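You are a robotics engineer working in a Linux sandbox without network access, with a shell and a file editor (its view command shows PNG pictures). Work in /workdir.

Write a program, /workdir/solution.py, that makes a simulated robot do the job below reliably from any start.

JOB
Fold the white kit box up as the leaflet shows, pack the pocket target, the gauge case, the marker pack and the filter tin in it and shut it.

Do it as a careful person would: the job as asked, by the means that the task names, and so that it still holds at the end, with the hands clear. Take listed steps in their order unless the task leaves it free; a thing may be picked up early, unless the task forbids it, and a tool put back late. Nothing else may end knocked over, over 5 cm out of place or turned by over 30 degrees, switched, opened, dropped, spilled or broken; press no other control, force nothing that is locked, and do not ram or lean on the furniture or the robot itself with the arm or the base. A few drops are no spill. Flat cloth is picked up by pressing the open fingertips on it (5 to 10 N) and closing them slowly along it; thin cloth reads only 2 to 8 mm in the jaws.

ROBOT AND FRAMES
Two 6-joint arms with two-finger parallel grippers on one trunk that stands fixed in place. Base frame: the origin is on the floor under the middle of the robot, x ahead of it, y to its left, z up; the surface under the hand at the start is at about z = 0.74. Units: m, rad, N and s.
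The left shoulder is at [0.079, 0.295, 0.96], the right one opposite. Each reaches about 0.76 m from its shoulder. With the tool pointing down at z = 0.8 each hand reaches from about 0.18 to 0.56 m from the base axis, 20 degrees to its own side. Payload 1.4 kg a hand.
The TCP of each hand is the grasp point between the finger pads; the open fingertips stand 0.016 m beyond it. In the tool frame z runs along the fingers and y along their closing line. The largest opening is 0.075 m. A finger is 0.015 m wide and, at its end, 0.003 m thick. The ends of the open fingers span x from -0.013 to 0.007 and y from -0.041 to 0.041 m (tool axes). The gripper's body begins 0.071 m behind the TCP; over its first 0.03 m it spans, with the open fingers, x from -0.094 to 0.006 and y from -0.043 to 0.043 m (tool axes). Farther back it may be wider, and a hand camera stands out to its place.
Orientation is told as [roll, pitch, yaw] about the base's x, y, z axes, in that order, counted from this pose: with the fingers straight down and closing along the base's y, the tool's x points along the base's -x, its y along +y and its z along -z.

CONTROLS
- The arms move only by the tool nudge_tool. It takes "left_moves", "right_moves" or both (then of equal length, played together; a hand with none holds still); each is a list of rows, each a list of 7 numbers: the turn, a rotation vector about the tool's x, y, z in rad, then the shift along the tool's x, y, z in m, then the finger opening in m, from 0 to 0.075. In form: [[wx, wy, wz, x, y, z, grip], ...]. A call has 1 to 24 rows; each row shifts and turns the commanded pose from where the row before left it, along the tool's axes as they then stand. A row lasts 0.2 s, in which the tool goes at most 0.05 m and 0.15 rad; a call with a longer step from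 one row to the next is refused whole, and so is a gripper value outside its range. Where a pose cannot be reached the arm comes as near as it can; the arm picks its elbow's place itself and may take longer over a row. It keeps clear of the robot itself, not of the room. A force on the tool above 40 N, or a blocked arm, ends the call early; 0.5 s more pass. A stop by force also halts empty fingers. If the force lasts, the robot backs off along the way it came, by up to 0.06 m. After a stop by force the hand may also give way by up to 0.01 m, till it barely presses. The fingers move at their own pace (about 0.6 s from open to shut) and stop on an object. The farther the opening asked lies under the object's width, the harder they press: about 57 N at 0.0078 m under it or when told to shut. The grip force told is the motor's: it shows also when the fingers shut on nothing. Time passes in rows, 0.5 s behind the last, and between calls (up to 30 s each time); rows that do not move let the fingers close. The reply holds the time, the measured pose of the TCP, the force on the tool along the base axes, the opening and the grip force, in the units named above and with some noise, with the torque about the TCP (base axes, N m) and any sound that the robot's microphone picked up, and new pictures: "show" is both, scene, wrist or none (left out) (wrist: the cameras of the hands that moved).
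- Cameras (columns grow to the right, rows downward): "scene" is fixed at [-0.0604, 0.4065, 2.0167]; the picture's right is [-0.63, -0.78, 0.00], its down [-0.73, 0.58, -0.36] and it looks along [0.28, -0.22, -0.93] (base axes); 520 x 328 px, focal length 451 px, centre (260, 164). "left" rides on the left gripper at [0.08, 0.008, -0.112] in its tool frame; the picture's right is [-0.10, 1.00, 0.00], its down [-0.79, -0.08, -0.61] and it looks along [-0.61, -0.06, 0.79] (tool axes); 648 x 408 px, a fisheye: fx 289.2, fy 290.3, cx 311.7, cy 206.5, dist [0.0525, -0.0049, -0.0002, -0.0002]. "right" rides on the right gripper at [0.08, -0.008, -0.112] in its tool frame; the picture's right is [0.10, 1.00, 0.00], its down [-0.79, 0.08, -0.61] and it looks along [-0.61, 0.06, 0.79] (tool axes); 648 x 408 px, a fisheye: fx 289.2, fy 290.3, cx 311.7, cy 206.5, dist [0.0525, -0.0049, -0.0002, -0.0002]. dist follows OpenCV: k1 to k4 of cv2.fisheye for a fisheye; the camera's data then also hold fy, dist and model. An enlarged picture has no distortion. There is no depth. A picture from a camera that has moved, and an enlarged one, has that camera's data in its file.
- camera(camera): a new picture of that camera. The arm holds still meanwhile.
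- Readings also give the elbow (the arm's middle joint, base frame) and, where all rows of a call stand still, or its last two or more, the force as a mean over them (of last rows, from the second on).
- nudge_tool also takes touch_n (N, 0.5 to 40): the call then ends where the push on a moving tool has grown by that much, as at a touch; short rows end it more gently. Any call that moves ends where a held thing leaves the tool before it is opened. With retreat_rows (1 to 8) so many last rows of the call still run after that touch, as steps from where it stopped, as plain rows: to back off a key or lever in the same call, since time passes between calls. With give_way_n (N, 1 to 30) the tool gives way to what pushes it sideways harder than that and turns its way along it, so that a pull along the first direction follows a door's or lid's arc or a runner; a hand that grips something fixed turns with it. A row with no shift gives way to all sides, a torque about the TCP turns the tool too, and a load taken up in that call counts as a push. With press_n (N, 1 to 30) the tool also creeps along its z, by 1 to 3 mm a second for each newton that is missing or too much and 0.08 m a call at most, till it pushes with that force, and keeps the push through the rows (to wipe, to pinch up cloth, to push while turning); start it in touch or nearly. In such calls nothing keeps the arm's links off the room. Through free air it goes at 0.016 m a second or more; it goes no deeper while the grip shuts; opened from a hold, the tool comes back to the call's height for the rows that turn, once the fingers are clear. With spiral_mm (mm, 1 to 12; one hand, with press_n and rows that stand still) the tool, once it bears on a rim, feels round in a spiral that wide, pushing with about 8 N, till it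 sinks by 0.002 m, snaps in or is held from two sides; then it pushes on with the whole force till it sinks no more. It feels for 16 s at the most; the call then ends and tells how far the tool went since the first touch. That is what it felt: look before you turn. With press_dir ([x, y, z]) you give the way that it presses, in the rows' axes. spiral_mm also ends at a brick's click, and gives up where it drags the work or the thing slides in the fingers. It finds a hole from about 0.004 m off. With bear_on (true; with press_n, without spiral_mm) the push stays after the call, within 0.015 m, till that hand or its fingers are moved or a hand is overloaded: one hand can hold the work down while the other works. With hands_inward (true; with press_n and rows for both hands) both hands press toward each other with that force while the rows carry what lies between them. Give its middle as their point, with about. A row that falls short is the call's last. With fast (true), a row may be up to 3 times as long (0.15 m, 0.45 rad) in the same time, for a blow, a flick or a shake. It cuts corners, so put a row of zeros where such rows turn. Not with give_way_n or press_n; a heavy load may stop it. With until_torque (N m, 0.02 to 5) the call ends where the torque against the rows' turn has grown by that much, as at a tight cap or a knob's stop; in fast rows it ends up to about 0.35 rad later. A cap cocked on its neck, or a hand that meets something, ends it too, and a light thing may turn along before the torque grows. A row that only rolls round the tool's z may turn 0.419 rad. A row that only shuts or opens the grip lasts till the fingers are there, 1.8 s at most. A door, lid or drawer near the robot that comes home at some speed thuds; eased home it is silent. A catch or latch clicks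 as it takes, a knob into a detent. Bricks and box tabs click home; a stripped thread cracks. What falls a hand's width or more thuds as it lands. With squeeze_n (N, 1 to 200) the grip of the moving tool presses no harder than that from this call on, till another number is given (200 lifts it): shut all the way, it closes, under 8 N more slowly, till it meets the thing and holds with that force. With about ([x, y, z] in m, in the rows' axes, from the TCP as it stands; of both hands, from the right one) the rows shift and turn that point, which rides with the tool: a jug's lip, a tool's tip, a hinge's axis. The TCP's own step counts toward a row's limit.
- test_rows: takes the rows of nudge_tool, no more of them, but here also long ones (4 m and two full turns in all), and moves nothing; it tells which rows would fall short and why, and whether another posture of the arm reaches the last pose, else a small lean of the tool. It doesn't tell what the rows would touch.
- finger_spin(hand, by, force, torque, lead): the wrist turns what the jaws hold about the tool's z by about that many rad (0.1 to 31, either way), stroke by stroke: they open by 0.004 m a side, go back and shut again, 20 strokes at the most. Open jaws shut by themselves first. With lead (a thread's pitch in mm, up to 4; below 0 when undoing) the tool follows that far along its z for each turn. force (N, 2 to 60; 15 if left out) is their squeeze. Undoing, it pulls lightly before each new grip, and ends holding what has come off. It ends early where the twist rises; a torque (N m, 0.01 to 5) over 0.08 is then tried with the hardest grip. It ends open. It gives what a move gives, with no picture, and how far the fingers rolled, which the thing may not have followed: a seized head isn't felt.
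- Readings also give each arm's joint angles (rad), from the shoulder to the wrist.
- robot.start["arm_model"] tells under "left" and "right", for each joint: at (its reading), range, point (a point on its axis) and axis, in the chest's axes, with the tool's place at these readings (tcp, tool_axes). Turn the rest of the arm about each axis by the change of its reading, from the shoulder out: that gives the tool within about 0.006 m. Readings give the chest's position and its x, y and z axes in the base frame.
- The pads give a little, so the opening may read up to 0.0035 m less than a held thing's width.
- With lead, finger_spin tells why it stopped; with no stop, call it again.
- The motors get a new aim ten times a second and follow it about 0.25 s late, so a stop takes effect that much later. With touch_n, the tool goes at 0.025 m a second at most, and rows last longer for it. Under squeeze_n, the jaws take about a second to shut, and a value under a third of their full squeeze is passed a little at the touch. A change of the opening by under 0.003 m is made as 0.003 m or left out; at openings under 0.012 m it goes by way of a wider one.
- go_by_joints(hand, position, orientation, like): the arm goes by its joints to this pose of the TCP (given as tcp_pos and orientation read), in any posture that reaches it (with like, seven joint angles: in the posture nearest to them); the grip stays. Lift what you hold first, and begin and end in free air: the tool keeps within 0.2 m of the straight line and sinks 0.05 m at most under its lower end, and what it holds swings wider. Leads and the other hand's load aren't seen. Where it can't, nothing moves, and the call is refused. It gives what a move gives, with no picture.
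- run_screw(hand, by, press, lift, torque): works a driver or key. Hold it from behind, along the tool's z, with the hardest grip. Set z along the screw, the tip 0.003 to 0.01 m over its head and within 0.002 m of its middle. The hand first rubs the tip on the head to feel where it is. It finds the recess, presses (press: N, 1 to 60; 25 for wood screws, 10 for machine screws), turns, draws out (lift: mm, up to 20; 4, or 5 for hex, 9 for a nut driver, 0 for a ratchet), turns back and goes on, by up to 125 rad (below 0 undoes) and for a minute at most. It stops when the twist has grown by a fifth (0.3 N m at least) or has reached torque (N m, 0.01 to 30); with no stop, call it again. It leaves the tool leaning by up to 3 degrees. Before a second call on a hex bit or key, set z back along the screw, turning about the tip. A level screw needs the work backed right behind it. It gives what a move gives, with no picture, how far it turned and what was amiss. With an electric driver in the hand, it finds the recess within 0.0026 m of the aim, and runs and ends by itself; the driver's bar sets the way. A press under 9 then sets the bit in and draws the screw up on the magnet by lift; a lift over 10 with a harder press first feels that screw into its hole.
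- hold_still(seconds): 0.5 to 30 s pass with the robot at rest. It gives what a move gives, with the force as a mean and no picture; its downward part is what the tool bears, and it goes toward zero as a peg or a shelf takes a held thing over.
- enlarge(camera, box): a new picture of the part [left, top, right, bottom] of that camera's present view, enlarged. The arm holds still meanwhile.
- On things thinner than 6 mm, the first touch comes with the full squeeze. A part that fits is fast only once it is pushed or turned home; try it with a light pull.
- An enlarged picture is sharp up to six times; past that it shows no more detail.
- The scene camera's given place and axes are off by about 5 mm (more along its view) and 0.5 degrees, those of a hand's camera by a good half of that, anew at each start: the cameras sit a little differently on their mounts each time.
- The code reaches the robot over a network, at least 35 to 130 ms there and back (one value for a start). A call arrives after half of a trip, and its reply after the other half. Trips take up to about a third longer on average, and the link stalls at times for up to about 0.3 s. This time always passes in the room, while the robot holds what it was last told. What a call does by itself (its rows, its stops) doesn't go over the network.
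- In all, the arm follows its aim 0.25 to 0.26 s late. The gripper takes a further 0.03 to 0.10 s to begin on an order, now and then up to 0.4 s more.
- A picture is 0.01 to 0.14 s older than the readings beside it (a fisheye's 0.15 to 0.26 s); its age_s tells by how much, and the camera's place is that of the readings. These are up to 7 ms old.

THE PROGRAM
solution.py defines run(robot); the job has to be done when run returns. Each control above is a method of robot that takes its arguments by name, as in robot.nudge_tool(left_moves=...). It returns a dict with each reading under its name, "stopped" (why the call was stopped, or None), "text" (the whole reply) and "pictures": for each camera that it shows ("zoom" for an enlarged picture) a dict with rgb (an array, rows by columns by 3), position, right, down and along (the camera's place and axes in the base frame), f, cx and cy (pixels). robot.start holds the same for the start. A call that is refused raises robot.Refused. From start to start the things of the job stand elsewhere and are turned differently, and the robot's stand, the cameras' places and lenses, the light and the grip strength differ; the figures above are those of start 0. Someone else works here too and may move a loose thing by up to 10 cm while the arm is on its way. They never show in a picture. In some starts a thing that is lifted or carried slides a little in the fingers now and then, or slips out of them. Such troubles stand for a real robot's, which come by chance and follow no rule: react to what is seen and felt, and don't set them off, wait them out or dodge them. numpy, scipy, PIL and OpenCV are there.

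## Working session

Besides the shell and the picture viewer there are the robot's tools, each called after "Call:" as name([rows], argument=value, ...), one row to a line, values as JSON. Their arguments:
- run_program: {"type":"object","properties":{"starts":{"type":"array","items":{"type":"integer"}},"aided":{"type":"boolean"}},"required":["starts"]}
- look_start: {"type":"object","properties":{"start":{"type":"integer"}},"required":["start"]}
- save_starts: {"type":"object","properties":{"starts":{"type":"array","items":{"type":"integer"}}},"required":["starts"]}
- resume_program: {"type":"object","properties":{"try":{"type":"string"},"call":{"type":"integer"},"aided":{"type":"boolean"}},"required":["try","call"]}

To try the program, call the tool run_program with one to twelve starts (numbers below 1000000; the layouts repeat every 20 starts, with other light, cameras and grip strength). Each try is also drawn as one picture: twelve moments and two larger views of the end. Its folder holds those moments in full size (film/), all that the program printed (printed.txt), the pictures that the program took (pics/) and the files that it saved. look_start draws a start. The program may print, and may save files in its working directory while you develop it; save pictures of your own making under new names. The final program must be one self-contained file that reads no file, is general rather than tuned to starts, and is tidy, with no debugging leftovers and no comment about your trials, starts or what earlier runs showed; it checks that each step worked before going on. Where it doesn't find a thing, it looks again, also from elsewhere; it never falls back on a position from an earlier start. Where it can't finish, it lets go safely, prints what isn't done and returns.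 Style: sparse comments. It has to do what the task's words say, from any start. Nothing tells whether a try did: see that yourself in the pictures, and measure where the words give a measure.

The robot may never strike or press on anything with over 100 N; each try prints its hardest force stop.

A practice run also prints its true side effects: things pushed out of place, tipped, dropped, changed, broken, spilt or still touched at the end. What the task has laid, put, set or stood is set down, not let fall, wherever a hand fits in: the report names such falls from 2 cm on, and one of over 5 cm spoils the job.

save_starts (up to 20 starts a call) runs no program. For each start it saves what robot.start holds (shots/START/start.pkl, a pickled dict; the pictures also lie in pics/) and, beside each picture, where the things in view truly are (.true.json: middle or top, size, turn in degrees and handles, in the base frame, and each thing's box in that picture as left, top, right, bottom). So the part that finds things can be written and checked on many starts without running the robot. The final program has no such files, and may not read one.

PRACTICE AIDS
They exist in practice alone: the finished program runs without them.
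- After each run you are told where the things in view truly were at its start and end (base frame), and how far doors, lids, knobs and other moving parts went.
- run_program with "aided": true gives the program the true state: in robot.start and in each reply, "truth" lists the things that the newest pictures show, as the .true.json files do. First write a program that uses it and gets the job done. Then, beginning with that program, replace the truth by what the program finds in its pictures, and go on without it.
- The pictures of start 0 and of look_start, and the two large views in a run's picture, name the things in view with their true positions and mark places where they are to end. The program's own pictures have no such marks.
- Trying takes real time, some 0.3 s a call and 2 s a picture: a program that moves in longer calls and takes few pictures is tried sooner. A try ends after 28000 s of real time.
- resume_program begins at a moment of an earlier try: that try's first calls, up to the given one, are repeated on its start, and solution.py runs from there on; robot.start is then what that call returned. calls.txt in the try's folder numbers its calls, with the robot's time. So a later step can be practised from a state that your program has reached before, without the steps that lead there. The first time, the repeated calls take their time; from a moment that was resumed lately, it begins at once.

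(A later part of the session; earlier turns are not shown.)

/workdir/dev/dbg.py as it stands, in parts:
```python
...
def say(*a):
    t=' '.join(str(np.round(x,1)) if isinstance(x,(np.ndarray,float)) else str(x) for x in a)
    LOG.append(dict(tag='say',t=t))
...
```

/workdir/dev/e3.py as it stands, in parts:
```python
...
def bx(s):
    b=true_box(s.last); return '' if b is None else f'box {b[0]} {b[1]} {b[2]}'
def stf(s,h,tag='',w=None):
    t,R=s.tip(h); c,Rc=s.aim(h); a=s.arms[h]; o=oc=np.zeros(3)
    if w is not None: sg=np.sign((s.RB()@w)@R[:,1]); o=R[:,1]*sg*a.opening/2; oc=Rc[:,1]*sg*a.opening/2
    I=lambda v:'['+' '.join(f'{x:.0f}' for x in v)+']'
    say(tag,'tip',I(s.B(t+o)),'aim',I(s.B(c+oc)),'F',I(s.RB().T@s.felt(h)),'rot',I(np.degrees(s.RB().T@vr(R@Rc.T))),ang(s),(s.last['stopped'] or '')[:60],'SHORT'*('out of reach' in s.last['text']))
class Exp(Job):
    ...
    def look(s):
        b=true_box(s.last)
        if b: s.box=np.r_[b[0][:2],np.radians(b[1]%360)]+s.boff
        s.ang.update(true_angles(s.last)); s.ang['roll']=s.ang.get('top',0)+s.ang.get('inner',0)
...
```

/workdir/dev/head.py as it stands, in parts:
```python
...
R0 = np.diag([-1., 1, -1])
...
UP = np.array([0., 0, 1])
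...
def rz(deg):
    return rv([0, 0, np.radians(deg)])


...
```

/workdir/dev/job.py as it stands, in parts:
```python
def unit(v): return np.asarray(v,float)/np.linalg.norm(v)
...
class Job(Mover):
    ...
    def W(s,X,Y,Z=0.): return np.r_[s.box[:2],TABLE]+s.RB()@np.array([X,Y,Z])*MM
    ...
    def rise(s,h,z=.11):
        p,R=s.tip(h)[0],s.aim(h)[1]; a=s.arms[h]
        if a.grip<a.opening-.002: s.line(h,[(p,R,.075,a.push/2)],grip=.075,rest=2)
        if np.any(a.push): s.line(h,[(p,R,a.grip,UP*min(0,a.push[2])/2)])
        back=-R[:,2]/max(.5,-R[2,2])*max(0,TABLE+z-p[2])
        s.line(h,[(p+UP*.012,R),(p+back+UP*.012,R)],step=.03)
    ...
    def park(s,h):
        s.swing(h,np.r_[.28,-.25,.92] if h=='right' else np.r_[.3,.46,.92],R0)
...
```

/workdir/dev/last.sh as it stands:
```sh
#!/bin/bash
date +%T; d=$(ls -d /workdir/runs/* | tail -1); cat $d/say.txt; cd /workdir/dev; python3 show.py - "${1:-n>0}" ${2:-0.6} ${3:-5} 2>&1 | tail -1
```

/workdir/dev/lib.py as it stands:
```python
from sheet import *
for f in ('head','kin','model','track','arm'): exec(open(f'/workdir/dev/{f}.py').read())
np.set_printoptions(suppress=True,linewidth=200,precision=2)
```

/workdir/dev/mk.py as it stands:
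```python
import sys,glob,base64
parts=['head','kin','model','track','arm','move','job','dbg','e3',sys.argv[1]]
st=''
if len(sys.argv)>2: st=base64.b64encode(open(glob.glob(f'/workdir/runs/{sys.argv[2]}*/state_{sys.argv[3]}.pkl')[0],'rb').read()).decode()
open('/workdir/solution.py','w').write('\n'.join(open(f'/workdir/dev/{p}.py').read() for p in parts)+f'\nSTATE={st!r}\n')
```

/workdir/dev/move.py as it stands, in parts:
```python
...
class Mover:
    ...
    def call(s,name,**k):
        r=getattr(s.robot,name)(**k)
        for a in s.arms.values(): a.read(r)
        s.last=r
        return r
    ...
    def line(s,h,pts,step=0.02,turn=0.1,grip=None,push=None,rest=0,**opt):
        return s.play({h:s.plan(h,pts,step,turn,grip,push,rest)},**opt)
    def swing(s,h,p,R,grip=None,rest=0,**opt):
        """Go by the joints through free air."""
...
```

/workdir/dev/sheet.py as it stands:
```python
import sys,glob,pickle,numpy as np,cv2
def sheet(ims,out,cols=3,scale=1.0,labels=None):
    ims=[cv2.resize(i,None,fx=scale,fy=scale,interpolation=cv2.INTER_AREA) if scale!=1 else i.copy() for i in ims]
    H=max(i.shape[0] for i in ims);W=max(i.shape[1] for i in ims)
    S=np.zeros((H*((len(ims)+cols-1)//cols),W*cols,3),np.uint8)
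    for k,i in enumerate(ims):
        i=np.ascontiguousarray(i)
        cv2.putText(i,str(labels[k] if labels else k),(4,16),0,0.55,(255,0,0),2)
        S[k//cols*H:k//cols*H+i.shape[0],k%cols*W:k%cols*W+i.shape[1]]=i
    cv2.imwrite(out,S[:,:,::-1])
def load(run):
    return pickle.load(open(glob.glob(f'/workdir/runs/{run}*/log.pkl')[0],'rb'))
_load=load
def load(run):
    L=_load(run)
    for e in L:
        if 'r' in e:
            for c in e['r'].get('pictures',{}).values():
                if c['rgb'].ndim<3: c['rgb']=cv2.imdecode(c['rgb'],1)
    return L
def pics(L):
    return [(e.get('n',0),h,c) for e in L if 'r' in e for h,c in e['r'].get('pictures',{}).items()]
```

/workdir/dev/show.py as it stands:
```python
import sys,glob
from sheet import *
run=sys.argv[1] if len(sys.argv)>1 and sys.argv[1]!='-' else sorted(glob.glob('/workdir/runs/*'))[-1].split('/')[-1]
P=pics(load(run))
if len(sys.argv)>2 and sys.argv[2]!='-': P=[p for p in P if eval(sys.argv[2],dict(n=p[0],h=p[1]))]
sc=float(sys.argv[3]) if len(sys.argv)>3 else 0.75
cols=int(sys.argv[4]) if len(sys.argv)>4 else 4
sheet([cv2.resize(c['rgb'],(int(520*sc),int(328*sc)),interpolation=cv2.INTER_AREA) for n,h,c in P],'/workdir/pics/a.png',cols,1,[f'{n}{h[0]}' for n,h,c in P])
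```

View /workdir/pics/a.png

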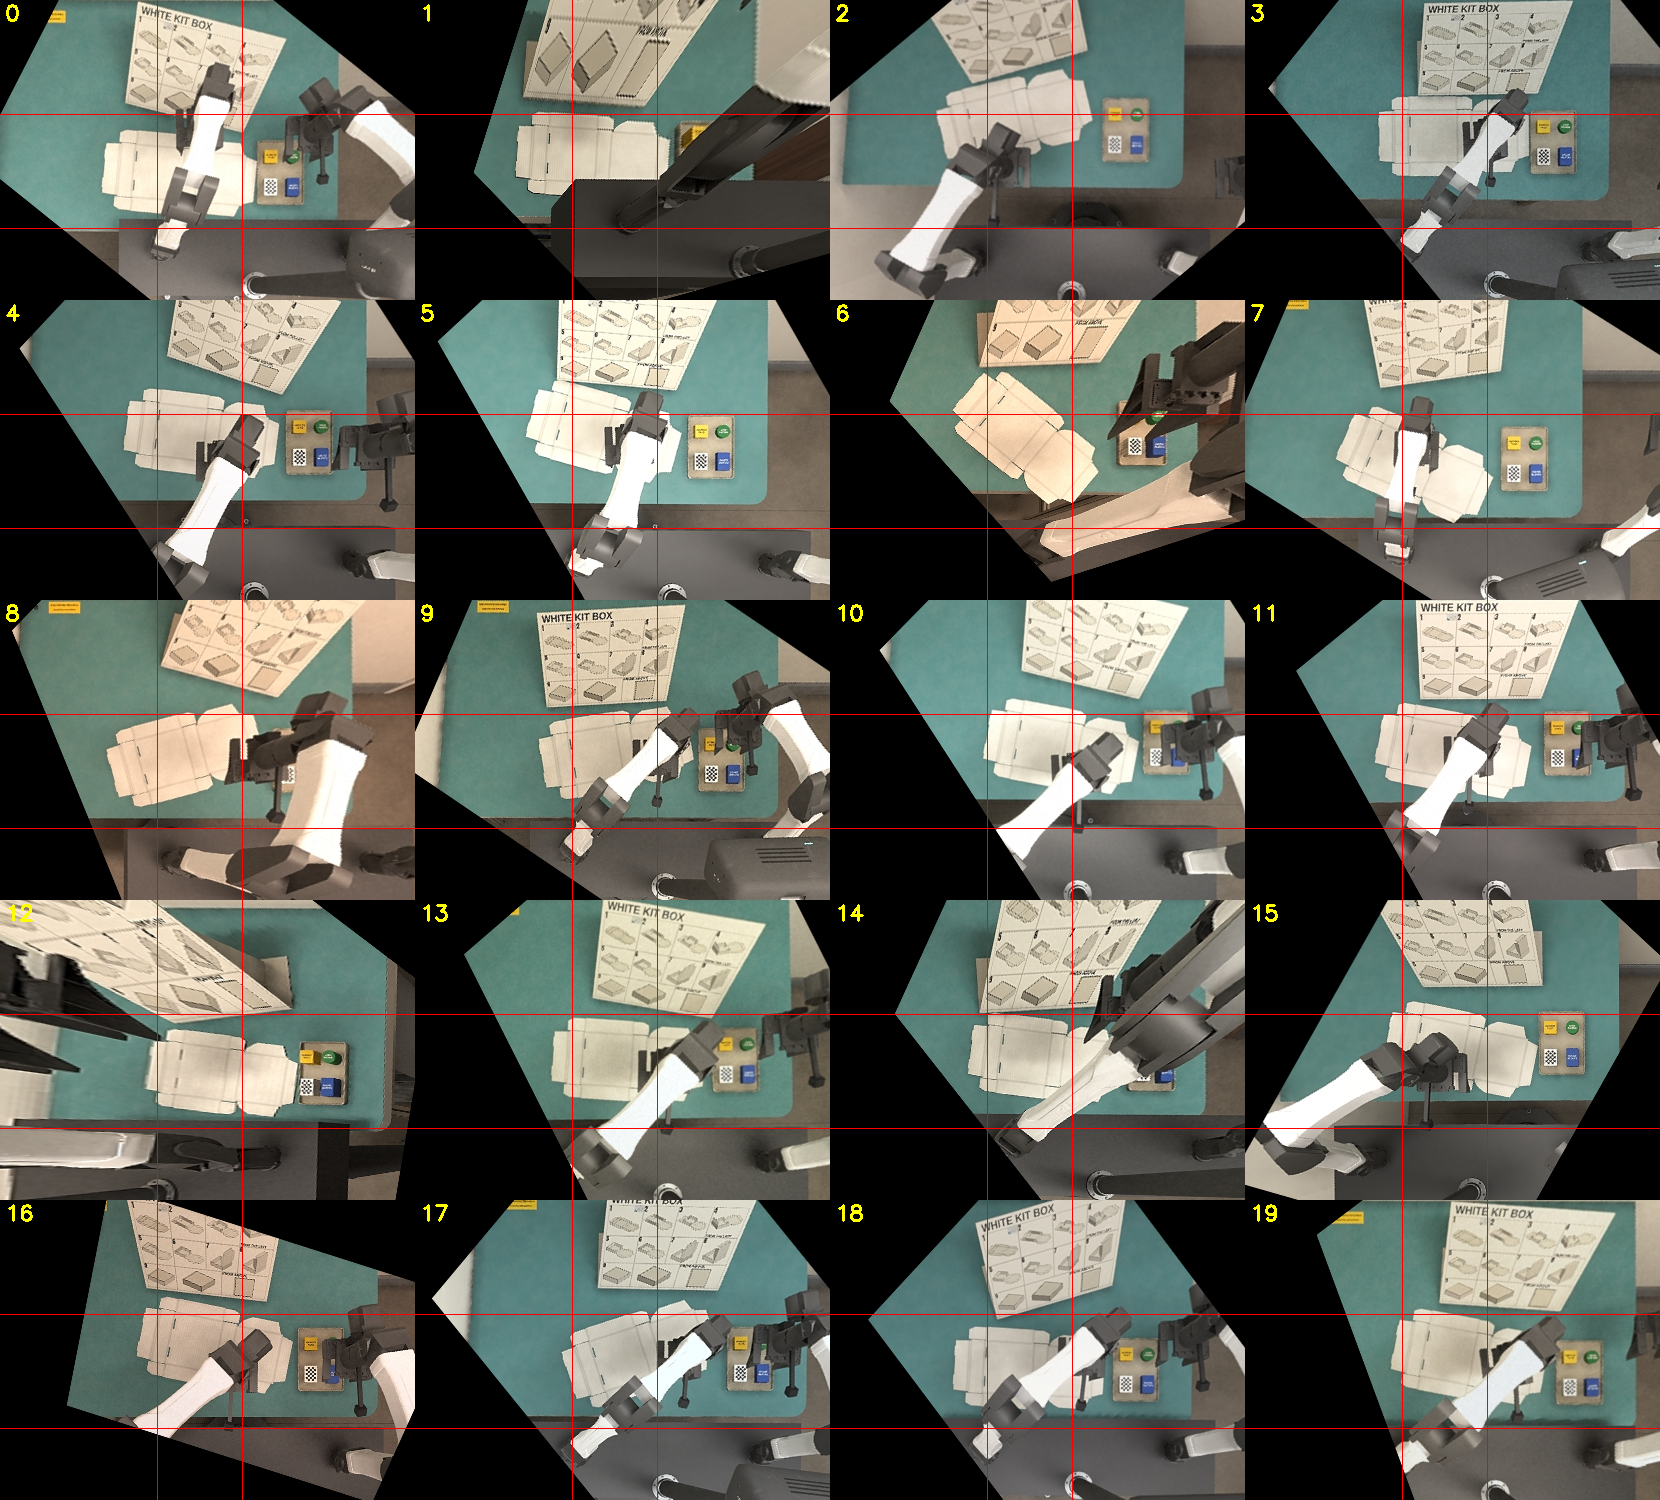

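```bash
cd /workdir/dev; cat > d1.py <<'E'
def main(s):
    h='left'; s.park('right'); s.call('camera',camera='scene'); s.look(); say(bx(s))
    for V,dx,dy,turn,mu in ((3,0,.06,0,.5),(6,0,.05,0,.5),(6,-.02,0,15,.5),(10,.02,-.03,-15,.5)):
        p=s.W(0,40,3); R=rz(90)@R0
        s.swing(h,p+UP*.05,R,grip=.075); s.line(h,[(p+UP*.004,R),(p,R,.075,-UP*V)],step=.015,rest=1); stf(s,h,'on')
        d=np.r_[dx,dy,0.]
        for f in (.33,.66,1):
            s.line(h,[(p+d*f,rz(turn*f)@R,.075,-UP*V+unit(d)*V*mu)],step=.008,rest=1); s.call('camera',camera='scene'); stf(s,h,f'V{V} {bx(s)}')
        s.line(h,[(p+d,rz(turn)@R,.075,-UP*V/2)]); s.rise(h,.04); s.call('camera',camera='scene'); s.look(); say(bx(s))
E
python3 mk.py d1 026 cal; ls ../runs | grep 026
```

```text
026_start13
```

Call:
resume_program(try="026_start13", call=16, aided=true)

```text
start 13: the program ran to its end; ended at 76 s after 30 calls; force stops 0; side effects: kit box is still touched; picture: runs/087_start13/film.png
truly, at the start (base frame, m): white kit box middle [0.402, 0.173, 0.741], turned 176.0 degrees; pocket target middle [0.343, -0.234, 0.752], turned -90.0 degrees; white kit box inside top [0.402, 0.171, 0.743], turned 176.0 degrees; gauge case middle [0.343, -0.31, 0.754], turned -90.0 degrees; marker pack middle [0.447, -0.234, 0.753], turned -90.0 degrees; filter tin middle [0.447, -0.31, 0.753], turned -90.0 degrees; kit goods tray middle [0.395, -0.272, 0.746], turned -90.0 degrees; white kit box lid flap middle [0.377, -0.144, 0.741], turned to 0.0 degrees (shut 90.0, open 0.0); white kit box right back ear middle [0.278, 0.072, 0.741], turned to 0.0 degrees (shut 90.0, open 0.0); white kit box right lid wing middle [0.28, -0.038, 0.741], turned to 0.0 degrees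 (shut 90.0, open 0.0); white kit box right side middle [0.287, 0.182, 0.741], turned to 0.0 degrees (shut 90.0, open 0.0); white kit box back wall middle [0.393, 0.062, 0.741], turned to -0.0 degrees (shut 90.0, open 0.0); white kit box lid middle [0.385, -0.043, 0.741], turned to 0.0 degrees (shut 90.0, open 0.0); white kit box left lid wing middle [0.49, -0.054, 0.741], turned to 0.0 degrees (shut 90.0, open 0.0); white kit box right front ear middle [0.296, 0.294, 0.741], turned to -0.0 degrees (shut 90.0, open 0.0); white kit box left back ear middle [0.509, 0.054, 0.741], turned to 0.0 degrees (shut 90.0, open 0.0)
truly, at the end (base frame, m): white kit box middle [0.402, 0.19, 0.741], turned 175.0 degrees; pocket target middle [0.343, -0.234, 0.752], turned -90.0 degrees; white kit box inside top [0.402, 0.188, 0.743], turned 175.0 degrees; gauge case middle [0.343, -0.31, 0.754], turned -90.0 degrees; marker pack middle [0.447, -0.234, 0.753], turned -90.0 degrees; filter tin middle [0.447, -0.31, 0.753], turned -90.0 degrees; white kit box back wall middle [0.392, 0.08, 0.741], turned to 0.0 degrees (shut 90.0, open 0.0); white kit box right side middle [0.287, 0.2, 0.742], turned to 0.2 degrees (shut 90.0, open 0.0); white kit box right back ear middle [0.277, 0.09, 0.742], turned to 0.1 degrees (shut 90.0, open 0.0); white kit box left side middle [0.517, 0.18, 0.742], turned to 0.1 degrees (shut 90.0, open 0.0); white kit box left back ear middle [0.507, 0.07, 0.742], turned to 0.2 degrees (shut 90.0, open 0.0); white kit box front wall middle [0.411, 0.3, 0.742], turned to 0.1 degrees (shut 90.0, open 0.0); white kit box lid middle [0.383, -0.025, 0.742], turned to -0.0 degrees (shut 90.0, open 0.0); white kit box wall top middle [0.414, 0.328, 0.742],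 turned to 0.0 degrees (shut 90.0, open 0.0); white kit box right front ear middle [0.296, 0.312, 0.742], turned to 0.0 degrees (shut 90.0, open 0.0); white kit box left front ear middle [0.527, 0.292, 0.742], turned to 0.0 degrees (shut 90.0, open 0.0)
truly, parts that move: white kit box lid flap turns from 90 (shut) to 0 (open) degrees: 0 at the start, 0 to 0 on the way, 0 at the end; white kit box right back ear turns from 90 (shut) to 0 (open) degrees: 0 at the start, 0 to 0.1 on the way, 0.1 at the end; white kit box right lid wing turns from 90 (shut) to 0 (open) degrees: 0 at the start, 0 to 0 on the way, 0 at the end; white kit box right side turns from 90 (shut) to 0 (open) degrees: 0 at the start, 0 to 0.2 on the way, 0.2 at the end; white kit box back wall turns from 90 (shut) to 0 (open) degrees: -0 at the start, -0 to -0 on the way, 0 at the end; white kit box lid turns from 90 (shut) to 0 (open) degrees: 0 at the start, 0 to 0 on the way, -0 at the end; white kit box left lid wing turns from 90 (shut) to 0 (open) degrees: 0 at the start, 0 to 0 on the way, 0 at the end; white kit box right front ear turns from 90 (shut) to 0 (open) degrees: -0 at the start, -0 to -0 on the way, 0 at the end
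```

```bash
cd /workdir/dev; ./last.sh
```

```text
05:01:45
box [0.402, 0.173, 0.741] 176.0 0
on tip [2 40 3] aim [0 40 3] F [-0 -0 -3] rot [0 -0 0]   
V3 box [0.402, 0.175, 0.741] 175.0 0 tip [2 23 3] aim [2 20 3] F [0 -2 -3] rot [0 0 0]   
V3 box [0.402, 0.179, 0.741] 175.0 0 tip [3 3 4] aim [3 1 3] F [0 -2 -3] rot [0 0 0]   
V3 box [0.402, 0.183, 0.741] 175.0 0 tip [4 -18 4] aim [5 -20 3] F [0 -2 -3] rot [0 0 0]   
box [0.402, 0.183, 0.741] 175.0 0
on tip [3 39 2] aim [0 40 3] F [-0 -1 -4] rot [-0 -0 0]   
V6 box [0.403, 0.184, 0.741] 175.0 0 tip [2 28 3] aim [2 24 3] F [0 -4 -6] rot [1 -0 -1]   
V6 box [0.403, 0.187, 0.741] 175.0 0 tip [3 9 3] aim [3 7 3] F [0 -3 -6] rot [0 -0 0]   
V6 box [0.403, 0.19, 0.741] 175.0 0 tip [4 -8 3] aim [5 -10 3] F [0 -3 -6] rot [-0 -0 0]   
box [0.403, 0.19, 0.741] 175.0 0
on tip [3 41 3] aim [0 40 3] F [-0 -1 -4] rot [-0 -0 0]   
V6 box [0.402, 0.19, 0.741] 175.0 0 tip [10 42 3] aim [7 41 3] F [3 -0 -5] rot [0 -0 -0]   
^^^^^^^^^^^^^^^^^^^^^^^^^^^^^^^^
  File "solution.py", line 354, in line
    return s.play({h:s.plan(h,pts,step,turn,grip,push,rest)},**opt)
                     ~~~~~~^^^^^^^^^^^^^^^^^^^^^^^^^^^^^^^^
  File "solution.py", line 350, in plan
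    if e>0.002: raise Fault(f'the {h} hand cannot reach {np.round(pts[-1][0],3)} ({e:.3f})')
                ^^^^^^^^^^^^^^^^^^^^^^^^^^^^^^^^^^^^^^^^^^^^^^^^^^^^^^^^^^^^^^^^^^^^^^^^^^^^
<run_path>.Fault: the left hand cannot reach [0.386 0.149 0.743] (0.009)
```

```bash
cd /workdir/dev; cat > c1.py <<'E'
from lib import *
import pickle
ims=[]
for k in range(20):
    st=pickle.load(open(f'/workdir/shots/{k}/start.pkl','rb'))
    out=[]
    for h in ('left','right','scene'):
        c=st['pictures'][h]; I=cv2.GaussianBlur(c['rgb'].astype('f4'),(0,0),1.2)+2
        t=np.log(I[...,1]/I[...,0]); b=np.log(I[...,2]/I[...,1]); G=I[...,1]
        w=np.percentile(I[...,0],95)
        card=(I[...,0]>w*.9); mat=(t>np.median(t[card])+.2)&(G>40)
        out.append('%s card %3.0f %5.2f %5.2f mat %3.0f %5.2f(%4.2f) %5.2f'%(h[0],np.median(G[card]),np.median(t[card]),np.median(b[card]),np.median(G[mat]),np.median(t[mat]),np.percentile(t[mat],5),np.median(b[mat])))
    print(k,' | '.join(out))
    if k in (0,2,6,8,10,12,16,19): ims+= [st['pictures']['left']['rgb'],st['pictures']['right']['rgb']]
sheet(ims,'/workdir/pics/a.png',4,.6)
E
./py c1.py
```

```text
0 l card 224 -0.06 -0.10 mat 134  0.32(0.24) -0.07 | r card 234 -0.07 -0.11 mat 135  0.30(0.20) -0.08 | s card 233 -0.05 -0.11 mat 144  0.32(0.24) -0.07
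1 l card 233 -0.04 -0.13 mat 138  0.34(0.26) -0.10 | r card 226 -0.05 -0.14 mat 156  0.34(0.23) -0.08 | s card 193 -0.06 -0.13 mat 120  0.34(0.24) -0.09
2 l card 217 -0.06 -0.09 mat 141  0.34(0.25) -0.04 | r card 211 -0.03 -0.06 mat 136  0.36(0.25)  0.01 | s card 187 -0.06 -0.08 mat 122  0.34(0.23) -0.03
3 l card 201  0.06 -0.02 mat 131  0.47(0.39)  0.04 | r card 217 -0.01 -0.04 mat 150  0.40(0.27)  0.02 | s card 185 -0.00 -0.06 mat 121  0.41(0.32) -0.01
4 l card 234 -0.06 -0.11 mat 137  0.33(0.25) -0.06 | r card 207 -0.08 -0.12 mat 131  0.31(0.23) -0.07 | s card 213 -0.06 -0.11 mat 126  0.33(0.24) -0.06
5 l card 256 -0.00 -0.04 mat 178  0.34(0.29) -0.01 | r card 245  0.00 -0.04 mat 176  0.38(0.28)  0.02 | s card 241 -0.03 -0.10 mat 165  0.33(0.26) -0.05
6 l card 211 -0.06 -0.11 mat 128  0.32(0.24) -0.07 | r card 219 -0.09 -0.13 mat 153  0.29(0.19) -0.08 | s card 217 -0.14 -0.18 mat 138  0.23(0.17) -0.14
7 l card 218 -0.04 -0.10 mat 131  0.35(0.27) -0.08 | r card 191 -0.06 -0.13 mat 129  0.34(0.25) -0.07 | s card 227 -0.05 -0.10 mat 142  0.33(0.26) -0.06
8 l card 231 -0.08 -0.12 mat 145  0.29(0.23) -0.08 | r card 214 -0.13 -0.15 mat 145  0.26(0.15) -0.10 | s card 220 -0.14 -0.17 mat 133  0.23(0.17) -0.13
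9 l card 179 -0.06 -0.13 mat 115  0.34(0.25) -0.08 | r card 204  0.05 -0.07 mat 132  0.46(0.36) -0.02 | s card 203 -0.08 -0.14 mat 128  0.31(0.22) -0.10
10 l card 235 -0.05 -0.08 mat 156  0.32(0.23) -0.04 | r card 230 -0.03 -0.07 mat 149  0.34(0.26) -0.03 | s card 241 -0.02 -0.08 mat 154  0.36(0.27) -0.04
11 l card 239 -0.05 -0.09 mat 144  0.33(0.24) -0.06 | r card 245 -0.04 -0.10 mat 168  0.32(0.23) -0.04 | s card 235 -0.06 -0.08 mat 140  0.33(0.24) -0.04
12 l card 210 -0.09 -0.12 mat 117  0.30(0.20) -0.09 | r card 194 -0.04 -0.09 mat 106  0.35(0.24) -0.06 | s card 213 -0.08 -0.12 mat 129  0.32(0.21) -0.07
13 l card 233 -0.06 -0.09 mat 152  0.33(0.24) -0.05 | r card 195 -0.02 -0.12 mat 116  0.37(0.26) -0.08 | s card 219 -0.03 -0.15 mat 135  0.36(0.26) -0.11
14 l card 255 -0.00 -0.10 mat 160  0.34(0.28) -0.07 | r card 219 -0.01 -0.08 mat 134  0.38(0.28) -0.04 | s card 210 -0.04 -0.11 mat 128  0.36(0.27) -0.06
15 l card 185 -0.08 -0.13 mat 116  0.32(0.21) -0.08 | r card 199 -0.02 -0.10 mat 138  0.39(0.27) -0.05 | s card 210 -0.04 -0.10 mat 131  0.36(0.26) -0.05
16 l card 201 -0.09 -0.13 mat 125  0.30(0.23) -0.09 | r card 200 -0.03 -0.13 mat 129  0.37(0.29) -0.07 | s card 230 -0.07 -0.04 mat 109  0.26(0.21) -0.08
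17 l card 203 -0.05 -0.08 mat 133  0.34(0.26) -0.03 | r card 197 -0.05 -0.09 mat 127  0.35(0.25) -0.03 | s card 205 -0.01 -0.07 mat 131  0.38(0.29) -0.02
18 l card 209 -0.08 -0.08 mat 125  0.31(0.21) -0.04 | r card 194 -0.01 -0.06 mat 119  0.39(0.27) -0.00 | s card 203 -0.03 -0.07 mat 124  0.37(0.27) -0.01
19 l card 223 -0.10 -0.16 mat 134  0.27(0.21) -0.12 | r card 242 -0.04 -0.13 mat 148  0.31(0.23) -0.09 | s card 213 -0.04 -0.11 mat 129  0.34(0.24) -0.08
```

View /workdir/pics/a.png

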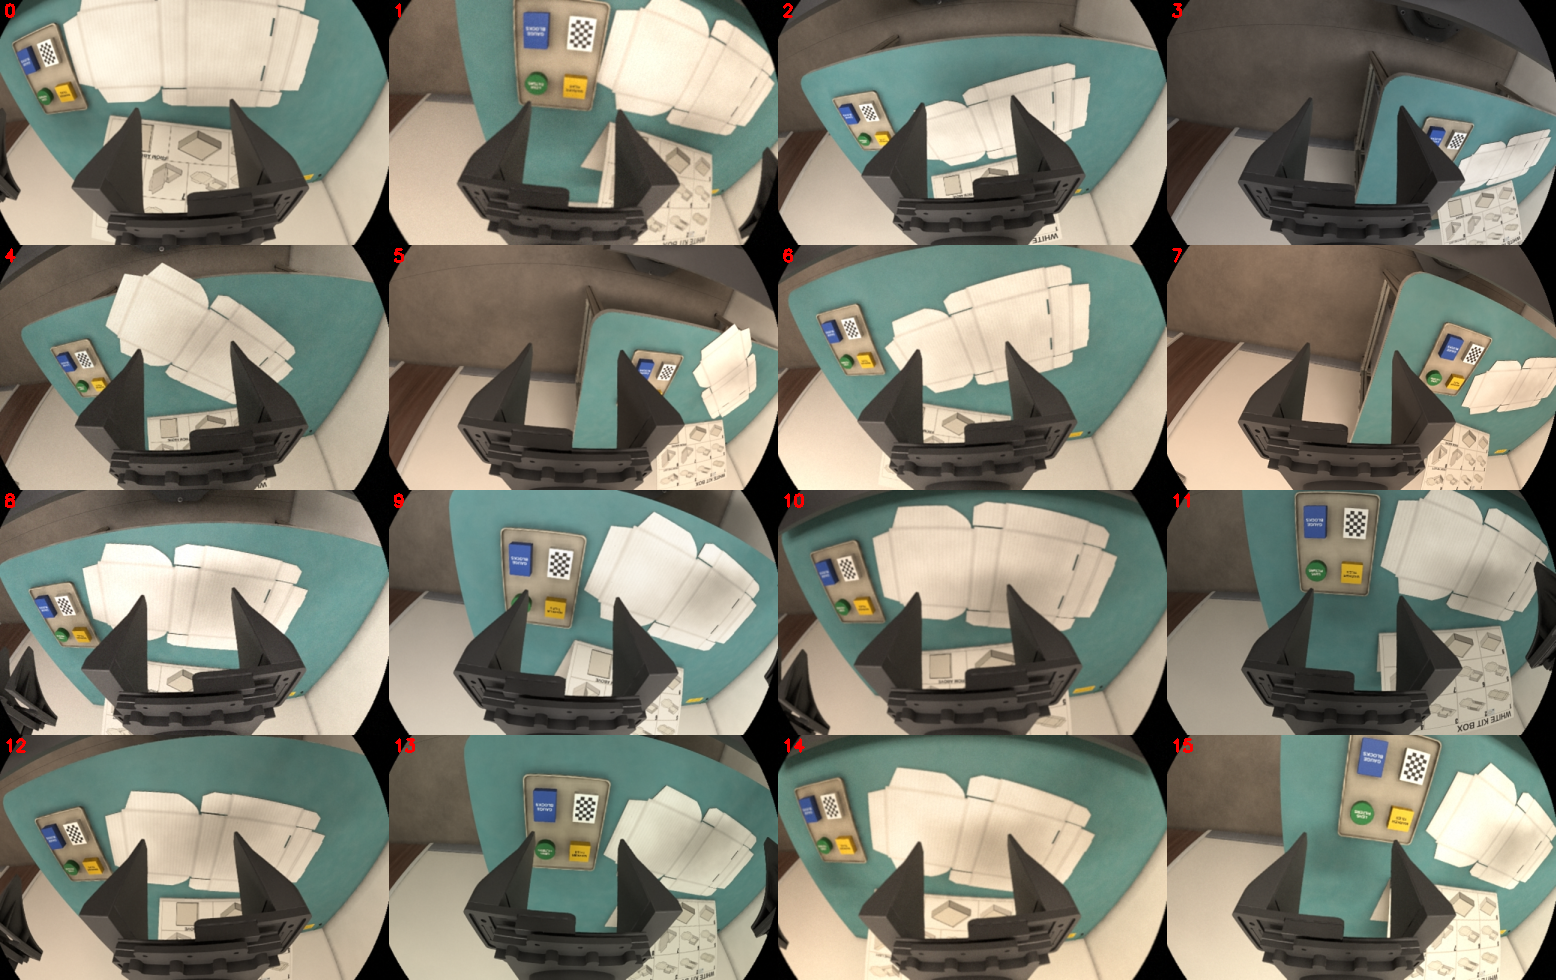

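```bash
cd /workdir/runs; for r in 056 062 064 069 085; do echo "### $r"; sed -n '/^def main/,/^STATE/p' $r*/solution.py | grep -v ^STATE | cut -c1-260; done; echo; cut -c1-170 062*/say.txt | head -40; cut -c1-170 085*/say.txt | tail -32
```

```text
### 056
def main(s):
    s.look(); h='left'; say(s.ang)
    for g,cam,V in ((('sideR',(139,-20)),s.D(0,1),20),(('sideL',(-139,-10)),s.D(0,-1),24)):
        r=s.take(h,*g,cam); s.look()
        if g[0]=='sideL': s.slide(h,(.385,.32,np.pi)); s.look()
        s.flatten(h,*g,cam,r,heavy=V,parts=4); s.look()
    s.save('sides')
    s.hold('right',0,316)
    for name in ('fearL','fearR','bearR','bearL'):
        s.ear('left',name,last=158); s.look()
    s.save('ears')
    s.swing('left',np.r_[.25,.55,.95],R0); s.peek()

### 062
def main(s):
    h='left'; s.look(); say(s.ang,bx(s))
    for g in (('sideL',(-139,-10)),('sideR',(139,-10))):
        s.crush(h,*g,s.D(1,0)); s.look()
    s.save('sides')
    s.swing('left',np.r_[.25,.55,.95],R0); s.peek()

### 064
def main(s):
    h='left'; s.call('camera',camera='scene'); s.look(); say(s.ang,bx(s))
    s.hold('right',0,316)
    for name in ('fearL','fearR'):
        s.ear('left',name); s.look()
    s.save('ears')
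    s.swing(h,np.r_[.25,.62,.95],R0); s.peek(); s.call('camera',camera='scene'); s.look()
    for k in range(3):
        if s.ang['roll']>16: break
        s.lever(h,'roll',(15,-187.1),s.D(1,0),last=48); s.look(); say(s.ang['roll'],ang(s),bx(s))
    s.save('roll')
    s.raise_front(h); s.look(); say(s.ang); s.save('front')
    s.roll_in(h); s.save('clamp'); s.let_go(h); s.look(); say(s.ang)
    s.swing(h,np.r_[.25,.62,.95],R0); s.peek()

### 069
def main(s):
    h='left'; s.look(); a=s.arms[h]; X=55
    s.roll_in(h,X); s.save('clamp')
    for th in (0,10,18,22,25,28,31,34,37):
        t=np.radians(th); R=tool(s.D(np.sin(t),0,-np.cos(t)),s.D(1,0))
        s.line(h,[(s.W(X,-83.2,18),R,.012)],step=.004,rest=2,loose=True); stf(s,h,f'pitch {th} {a.opening:.4f} {s.last[h+"_grasp_force"]} {"click" in s.last["text"]} {a.force} {bx(s)}')
        if th in(22,37): s.peek()

### 085
def main(s):
    h='left'; k='right'; relook(s); pack(s); Rp=lean(s,-22,15)
    s.press('right',s.W(0,2,0),lean(s,-42,10),-UP*10)
    w=push(s,38,gap=25); s.swing(h,w[0]+s.D(0,.02,.03),w[1],grip=0); s.line(h,[push(s,38,N=0,gap=15)],rest=1); stf(s,h,'at')
    s.line(h,[push(s,u) for u in np.linspace(38,120,12)],rest=1); stf(s,h,f'push {bx(s)}')
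    p,R=s.tip('right')[0],s.aim('right')[1]
    s.line('right',[(p,R,0,-UP*2),(s.W(0,-30,45),R),(s.W(0,-60,70),R),(s.W(0,-150,80),R)]); s.swing('right',s.W(0,-150,80),Rp)
    s.line(h,[push(s,phi,S,N=.16/S/MM) for phi,S in ((130,130),(140,120),(148,105),(154,85),(155,60))],rest=1,step=.01); relook(s); stf(s,h,f'push {bx(s)}'); s.save('low')
    def left(phi,S,N,H):
        p,R,g,F=push(s,phi,S,N); return p,R,g,F-s.D(0,H)
    s.line(k,[(s.W(0,-125,68),Rp)],rest=1); off=np.zeros(3)
    def both(phi,N,Y,Z,H):
        nonlocal off
        s.play({h:s.plan(h,[left(phi,60,N,H*.4)],step=.004,rest=2),k:s.plan(k,[(s.W(0,Y,Z)+off,Rp,0,s.D(0,H))],step=.006,rest=2)})
        off+=UP*.7*(s.W(0,Y,Z)-s.tip(k)[0])[2]
        s.call('camera',camera='scene'); stf(s,k,f'paddle {bx(s)}'); stf(s,h,'   left')
    for w in ((156,2.7,-88,68,2),(158,2.7,-78,68,3.5),(158,2.7,-70,68,4.5),(162,3.5,-72,61,4.5),(166,4,-74,55,4.5),(170,6,-76,53,4.5),(173,7,-77,53,3)): both(*w)
    s.save('in')
    s.line(k,[(s.W(0,-82,58),Rp),(s.W(0,-125,75),Rp)]); s.call('camera',camera='scene'); stf(s,k,'away')
    for phi,N in ((177,7),(180,10),(180,15)):
        s.line(h,[push(s,phi,60,N=N)],rest=2,step=.004); say(s.last.get('heard')); s.call('camera',camera='scene'); stf(s,h,f'push {phi} {bx(s)}')
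    s.save('shut')
    s.rise(h,.1); s.park(k); relook(s); say(true_angles(s.last))
    R=lean(s,15,15); s.press(h,s.W(0,-55,50),R,-UP*15); say(s.last.get('heard')); s.call('hold_still',seconds=8);  s.call('camera',camera='scene'); stf(s,h,'front'); s.rise(h,.12)
    s.swing(h,np.r_[.3,.5,.98],R0); relook(s); say(true_angles(s.last)); s.call('hold_still',seconds=30); relook(s); say(true_angles(s.last)); s.peek(.2,(0,0,50))


{'sideL': 79.1, 'fearL': -1.0, 'bearL': -1.0, 'front': 0.1, 'back': 0.0, 'top': -1.1, 'inner': 7.0, 'sideR': 80.5, 'fearR': -1.1, 'bearR': -1.1, 'wingR': 0.2, 'flap': 0.0
resync left [-0.2 -0.6  2.6] [ 0.5 -0.  -0.4]
at tip [-100 -8 51] aim [-100 -10 52] F [-0 -0 1] rot [0 -0 0]   
on tip [-100 -9 50] aim [-98 -10 49] F [1 -0 -6] rot [0 0 -0] sideL=78.2  
over box [0.361, 0.32, 0.741] 178.0 0 tip [-54 -8 34] aim [-56 -10 33] F [-0 -0 -12] rot [0 -0 -0] sideL=140.0 fearL=-7.2 bearL=-7.3  
V 20 139 [-1.  -0.5 14.2] tip [-51 -8 30] aim [-56 -10 33] F [-0 -0 -17] rot [0 -1 -0] sideL=144.9 fearL=-18.3 bearL=-18.6  
V 26 145 [-0.3  0.3 19.9] tip [-48 -8 26] aim [-53 -10 29] F [-0 -0 -23] rot [0 -1 -0] sideL=150.3 fearL=-33.3 bearL=-33.7  
V 30 151 [ 0.8 -0.3 25.7] tip [-44 -8 16] aim [-51 -10 25] F [0 0 -26] rot [0 -2 -0] sideL=162.3 fearL=-73.8 bearL=-74.0  
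V 30 164 [ 1.  -0.4 31.8] tip [-41 -8 13] aim [-47 -10 16] F [0 0 -31] rot [0 -2 -0] sideL=163.4 fearL=-78.8 bearL=-78.8  
V 30 167 [ 1.1 -1.5 32.2] tip [-39 -8 11] aim [-46 -10 13] F [0 0 -32] rot [0 -2 -0]   
off box [0.361, 0.32, 0.741] 178.0 0 tip [-88 -7 87] aim [-90 -10 89] F [-0 -1 1] rot [1 -0 0] sideL=97.3 fearL=-44.1 bearL=-44.2  
at tip [99 -9 52] aim [99 -10 53] F [0 -0 1] rot [-0 0 -0]   
on tip [100 -9 49] aim [97 -10 49] F [-1 -0 -5] rot [-0 -0 -0] sideR=79.3  
over box [0.361, 0.321, 0.741] 178.0 0 tip [53 -10 33] aim [56 -10 33] F [0 -0 -10] rot [0 1 0] sideR=141.1 fearR=-8.6 bearR=-8.7  
V 20 141 [-0.7  0.2 16.3] tip [50 -10 28] aim [55 -10 32] F [0 -0 -16] rot [-0 1 0] sideR=147.6 fearR=-25.0 bearR=-25.3  
V 26 148 [-0.9 -1.2 21.1] tip [47 -10 23] aim [52 -10 28] F [0 -0 -22] rot [-0 1 0] sideR=154.8 fearR=-48.7 bearR=-49.1  
V 30 155 [-2.   0.5 25.4] tip [45 -10 16] aim [49 -10 22] F [0 -0 -25] rot [-0 1 0] sideR=163.0 fearR=-78.8 bearR=-78.8  
V 30 164 [-2.3 -0.6 29.8] tip [46 -10 14] aim [47 -10 16] F [-0 -0 -28] rot [0 0 0]   
V 30 166 [-3.2 -0.9 32. ] tip [46 -10 13] aim [46 -10 14] F [0 -0 -30] rot [0 0 -0]   
off box [0.361, 0.321, 0.741] 178.0 0 tip [91 -9 90] aim [90 -10 89] F [-0 -0 -1] rot [0 -0 -0] sideR=97.6 fearR=-44.5 bearR=-44.6  
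saved sides at call 118
at tip [1 252 84] aim [-0 252 87] F [-0 1 1] rot [-0 1 0] front=90.4  
push box [0.38, 0.05, 0.741] -2.0 0 tip [2 25 165] aim [-0 23 169] F [1 -2 -1] rot [0 1 0] lid=29.8 back=90.5  
push box [0.38, 0.05, 0.741] -2.0 0 tip [1 28 78] aim [0 33 78] F [1 -0 -3] rot [-1 1 -1] lid=68.7 front=89.5 bearR=89.8  
saved low at call 353
paddle box [0.38, 0.05, 0.741] -2.0 0 tip [-2 -94 64] aim [-0 -88 68] F [0 3 -1] rot [-1 1 -0] lid=69.4 flap=63.7  
   left tip [-0 26 76] aim [-0 33 77] F [0 -0 -2] rot [-1 1 -1]   
paddle box [0.38, 0.05, 0.741] -2.0 0 tip [-2 -88 62] aim [-0 -78 71] F [-1 4 2] rot [-2 0 -0] lid=68.2 flap=73.5  
   left tip [0 26 77] aim [-0 32 75] F [2 -3 -6] rot [-2 1 -1]   
paddle box [0.38, 0.05, 0.741] -2.0 0 tip [-2 -81 63] aim [-0 -70 75] F [-1 4 4] rot [-2 0 -1] lid=66.7 flap=84.2  
   left tip [-0 26 79] aim [-0 32 75] F [2 -4 -7] rot [-2 1 -1]   
paddle box [0.38, 0.05, 0.741] -2.0 0 tip [-2 -80 62] aim [-0 -72 72] F [-1 4 4] rot [-2 0 -0] flap=85.6  
   left tip [-0 26 79] aim [-0 30 71] F [4 -7 -12] rot [-2 1 -1]   
paddle box [0.38, 0.05, 0.741] -2.0 0 tip [-2 -80 56] aim [-0 -74 65] F [-1 3 4] rot [-2 0 -0] lid=68.7 flap=86.5  
   left tip [-0 25 76] aim [-0 29 67] F [4 -7 -13] rot [-2 1 -0]   
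paddle box [0.38, 0.05, 0.741] -2.0 0 tip [-3 -81 54] aim [-0 -76 62] F [-1 3 4] rot [-1 0 0] lid=70.2  
   left tip [-0 25 74] aim [-0 28 63] F [4 -7 -15] rot [-2 1 -0]   
paddle box [0.38, 0.05, 0.741] -2.0 0 tip [-3 -80 54] aim [-0 -77 62] F [-0 2 2] rot [-1 1 0] flap=92.8 lid=74.7  
   left tip [-0 25 68] aim [-0 27 60] F [4 -6 -15] rot [-2 1 -0]   
saved in at call 368
away tip [-2 -126 72] aim [-0 -125 75] F [-0 0 -1] rot [-0 0 0]   
None
push 177 box [0.38, 0.05, 0.741] -2.0 0 tip [0 25 68] aim [-0 27 56] F [5 -6 -17] rot [-2 1 -0]   
None
push 180 box [0.381, 0.05, 0.741] -2.0 0 tip [-1 25 65] aim [-0 27 53] F [5 -6 -21] rot [-1 1 -0] flap=92.0  
None
push 180 box [0.381, 0.05, 0.741] -2.0 0 tip [-2 27 62] aim [-0 27 53] F [5 -6 -25] rot [-1 2 -0]   
saved shut at call 376
{'lid': 58.1, 'wingL': 99.7, 'flap': 62.0, 'back': 77.5, 'wingR': 100.9, 'sideL': 88.8, 'bearR': 88.6, 'top': 79.7, 'sideR': 89.1, 'inner': 99.3, 'front': 89.5}
None
front tip [3 -54 45] aim [-0 -55 52] F [-0 -0 -15] rot [1 0 0] flap=-65.5 lid=94.7 wingL=99.3 back=87.5  
{'top': 79.7, 'front': 89.5, 'inner': 99.3, 'sideL': 89.7, 'flap': -15.5, 'wingL': 99.4, 'sideR': 89.7, 'lid': 56.7, 'wingR': 100.8}
{'top': 79.7, 'front': 89.5, 'inner': 99.3, 'sideL': 89.7, 'flap': -15.5, 'wingL': 99.4, 'sideR': 89.7, 'lid': 56.7, 'wingR': 100.8}
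```

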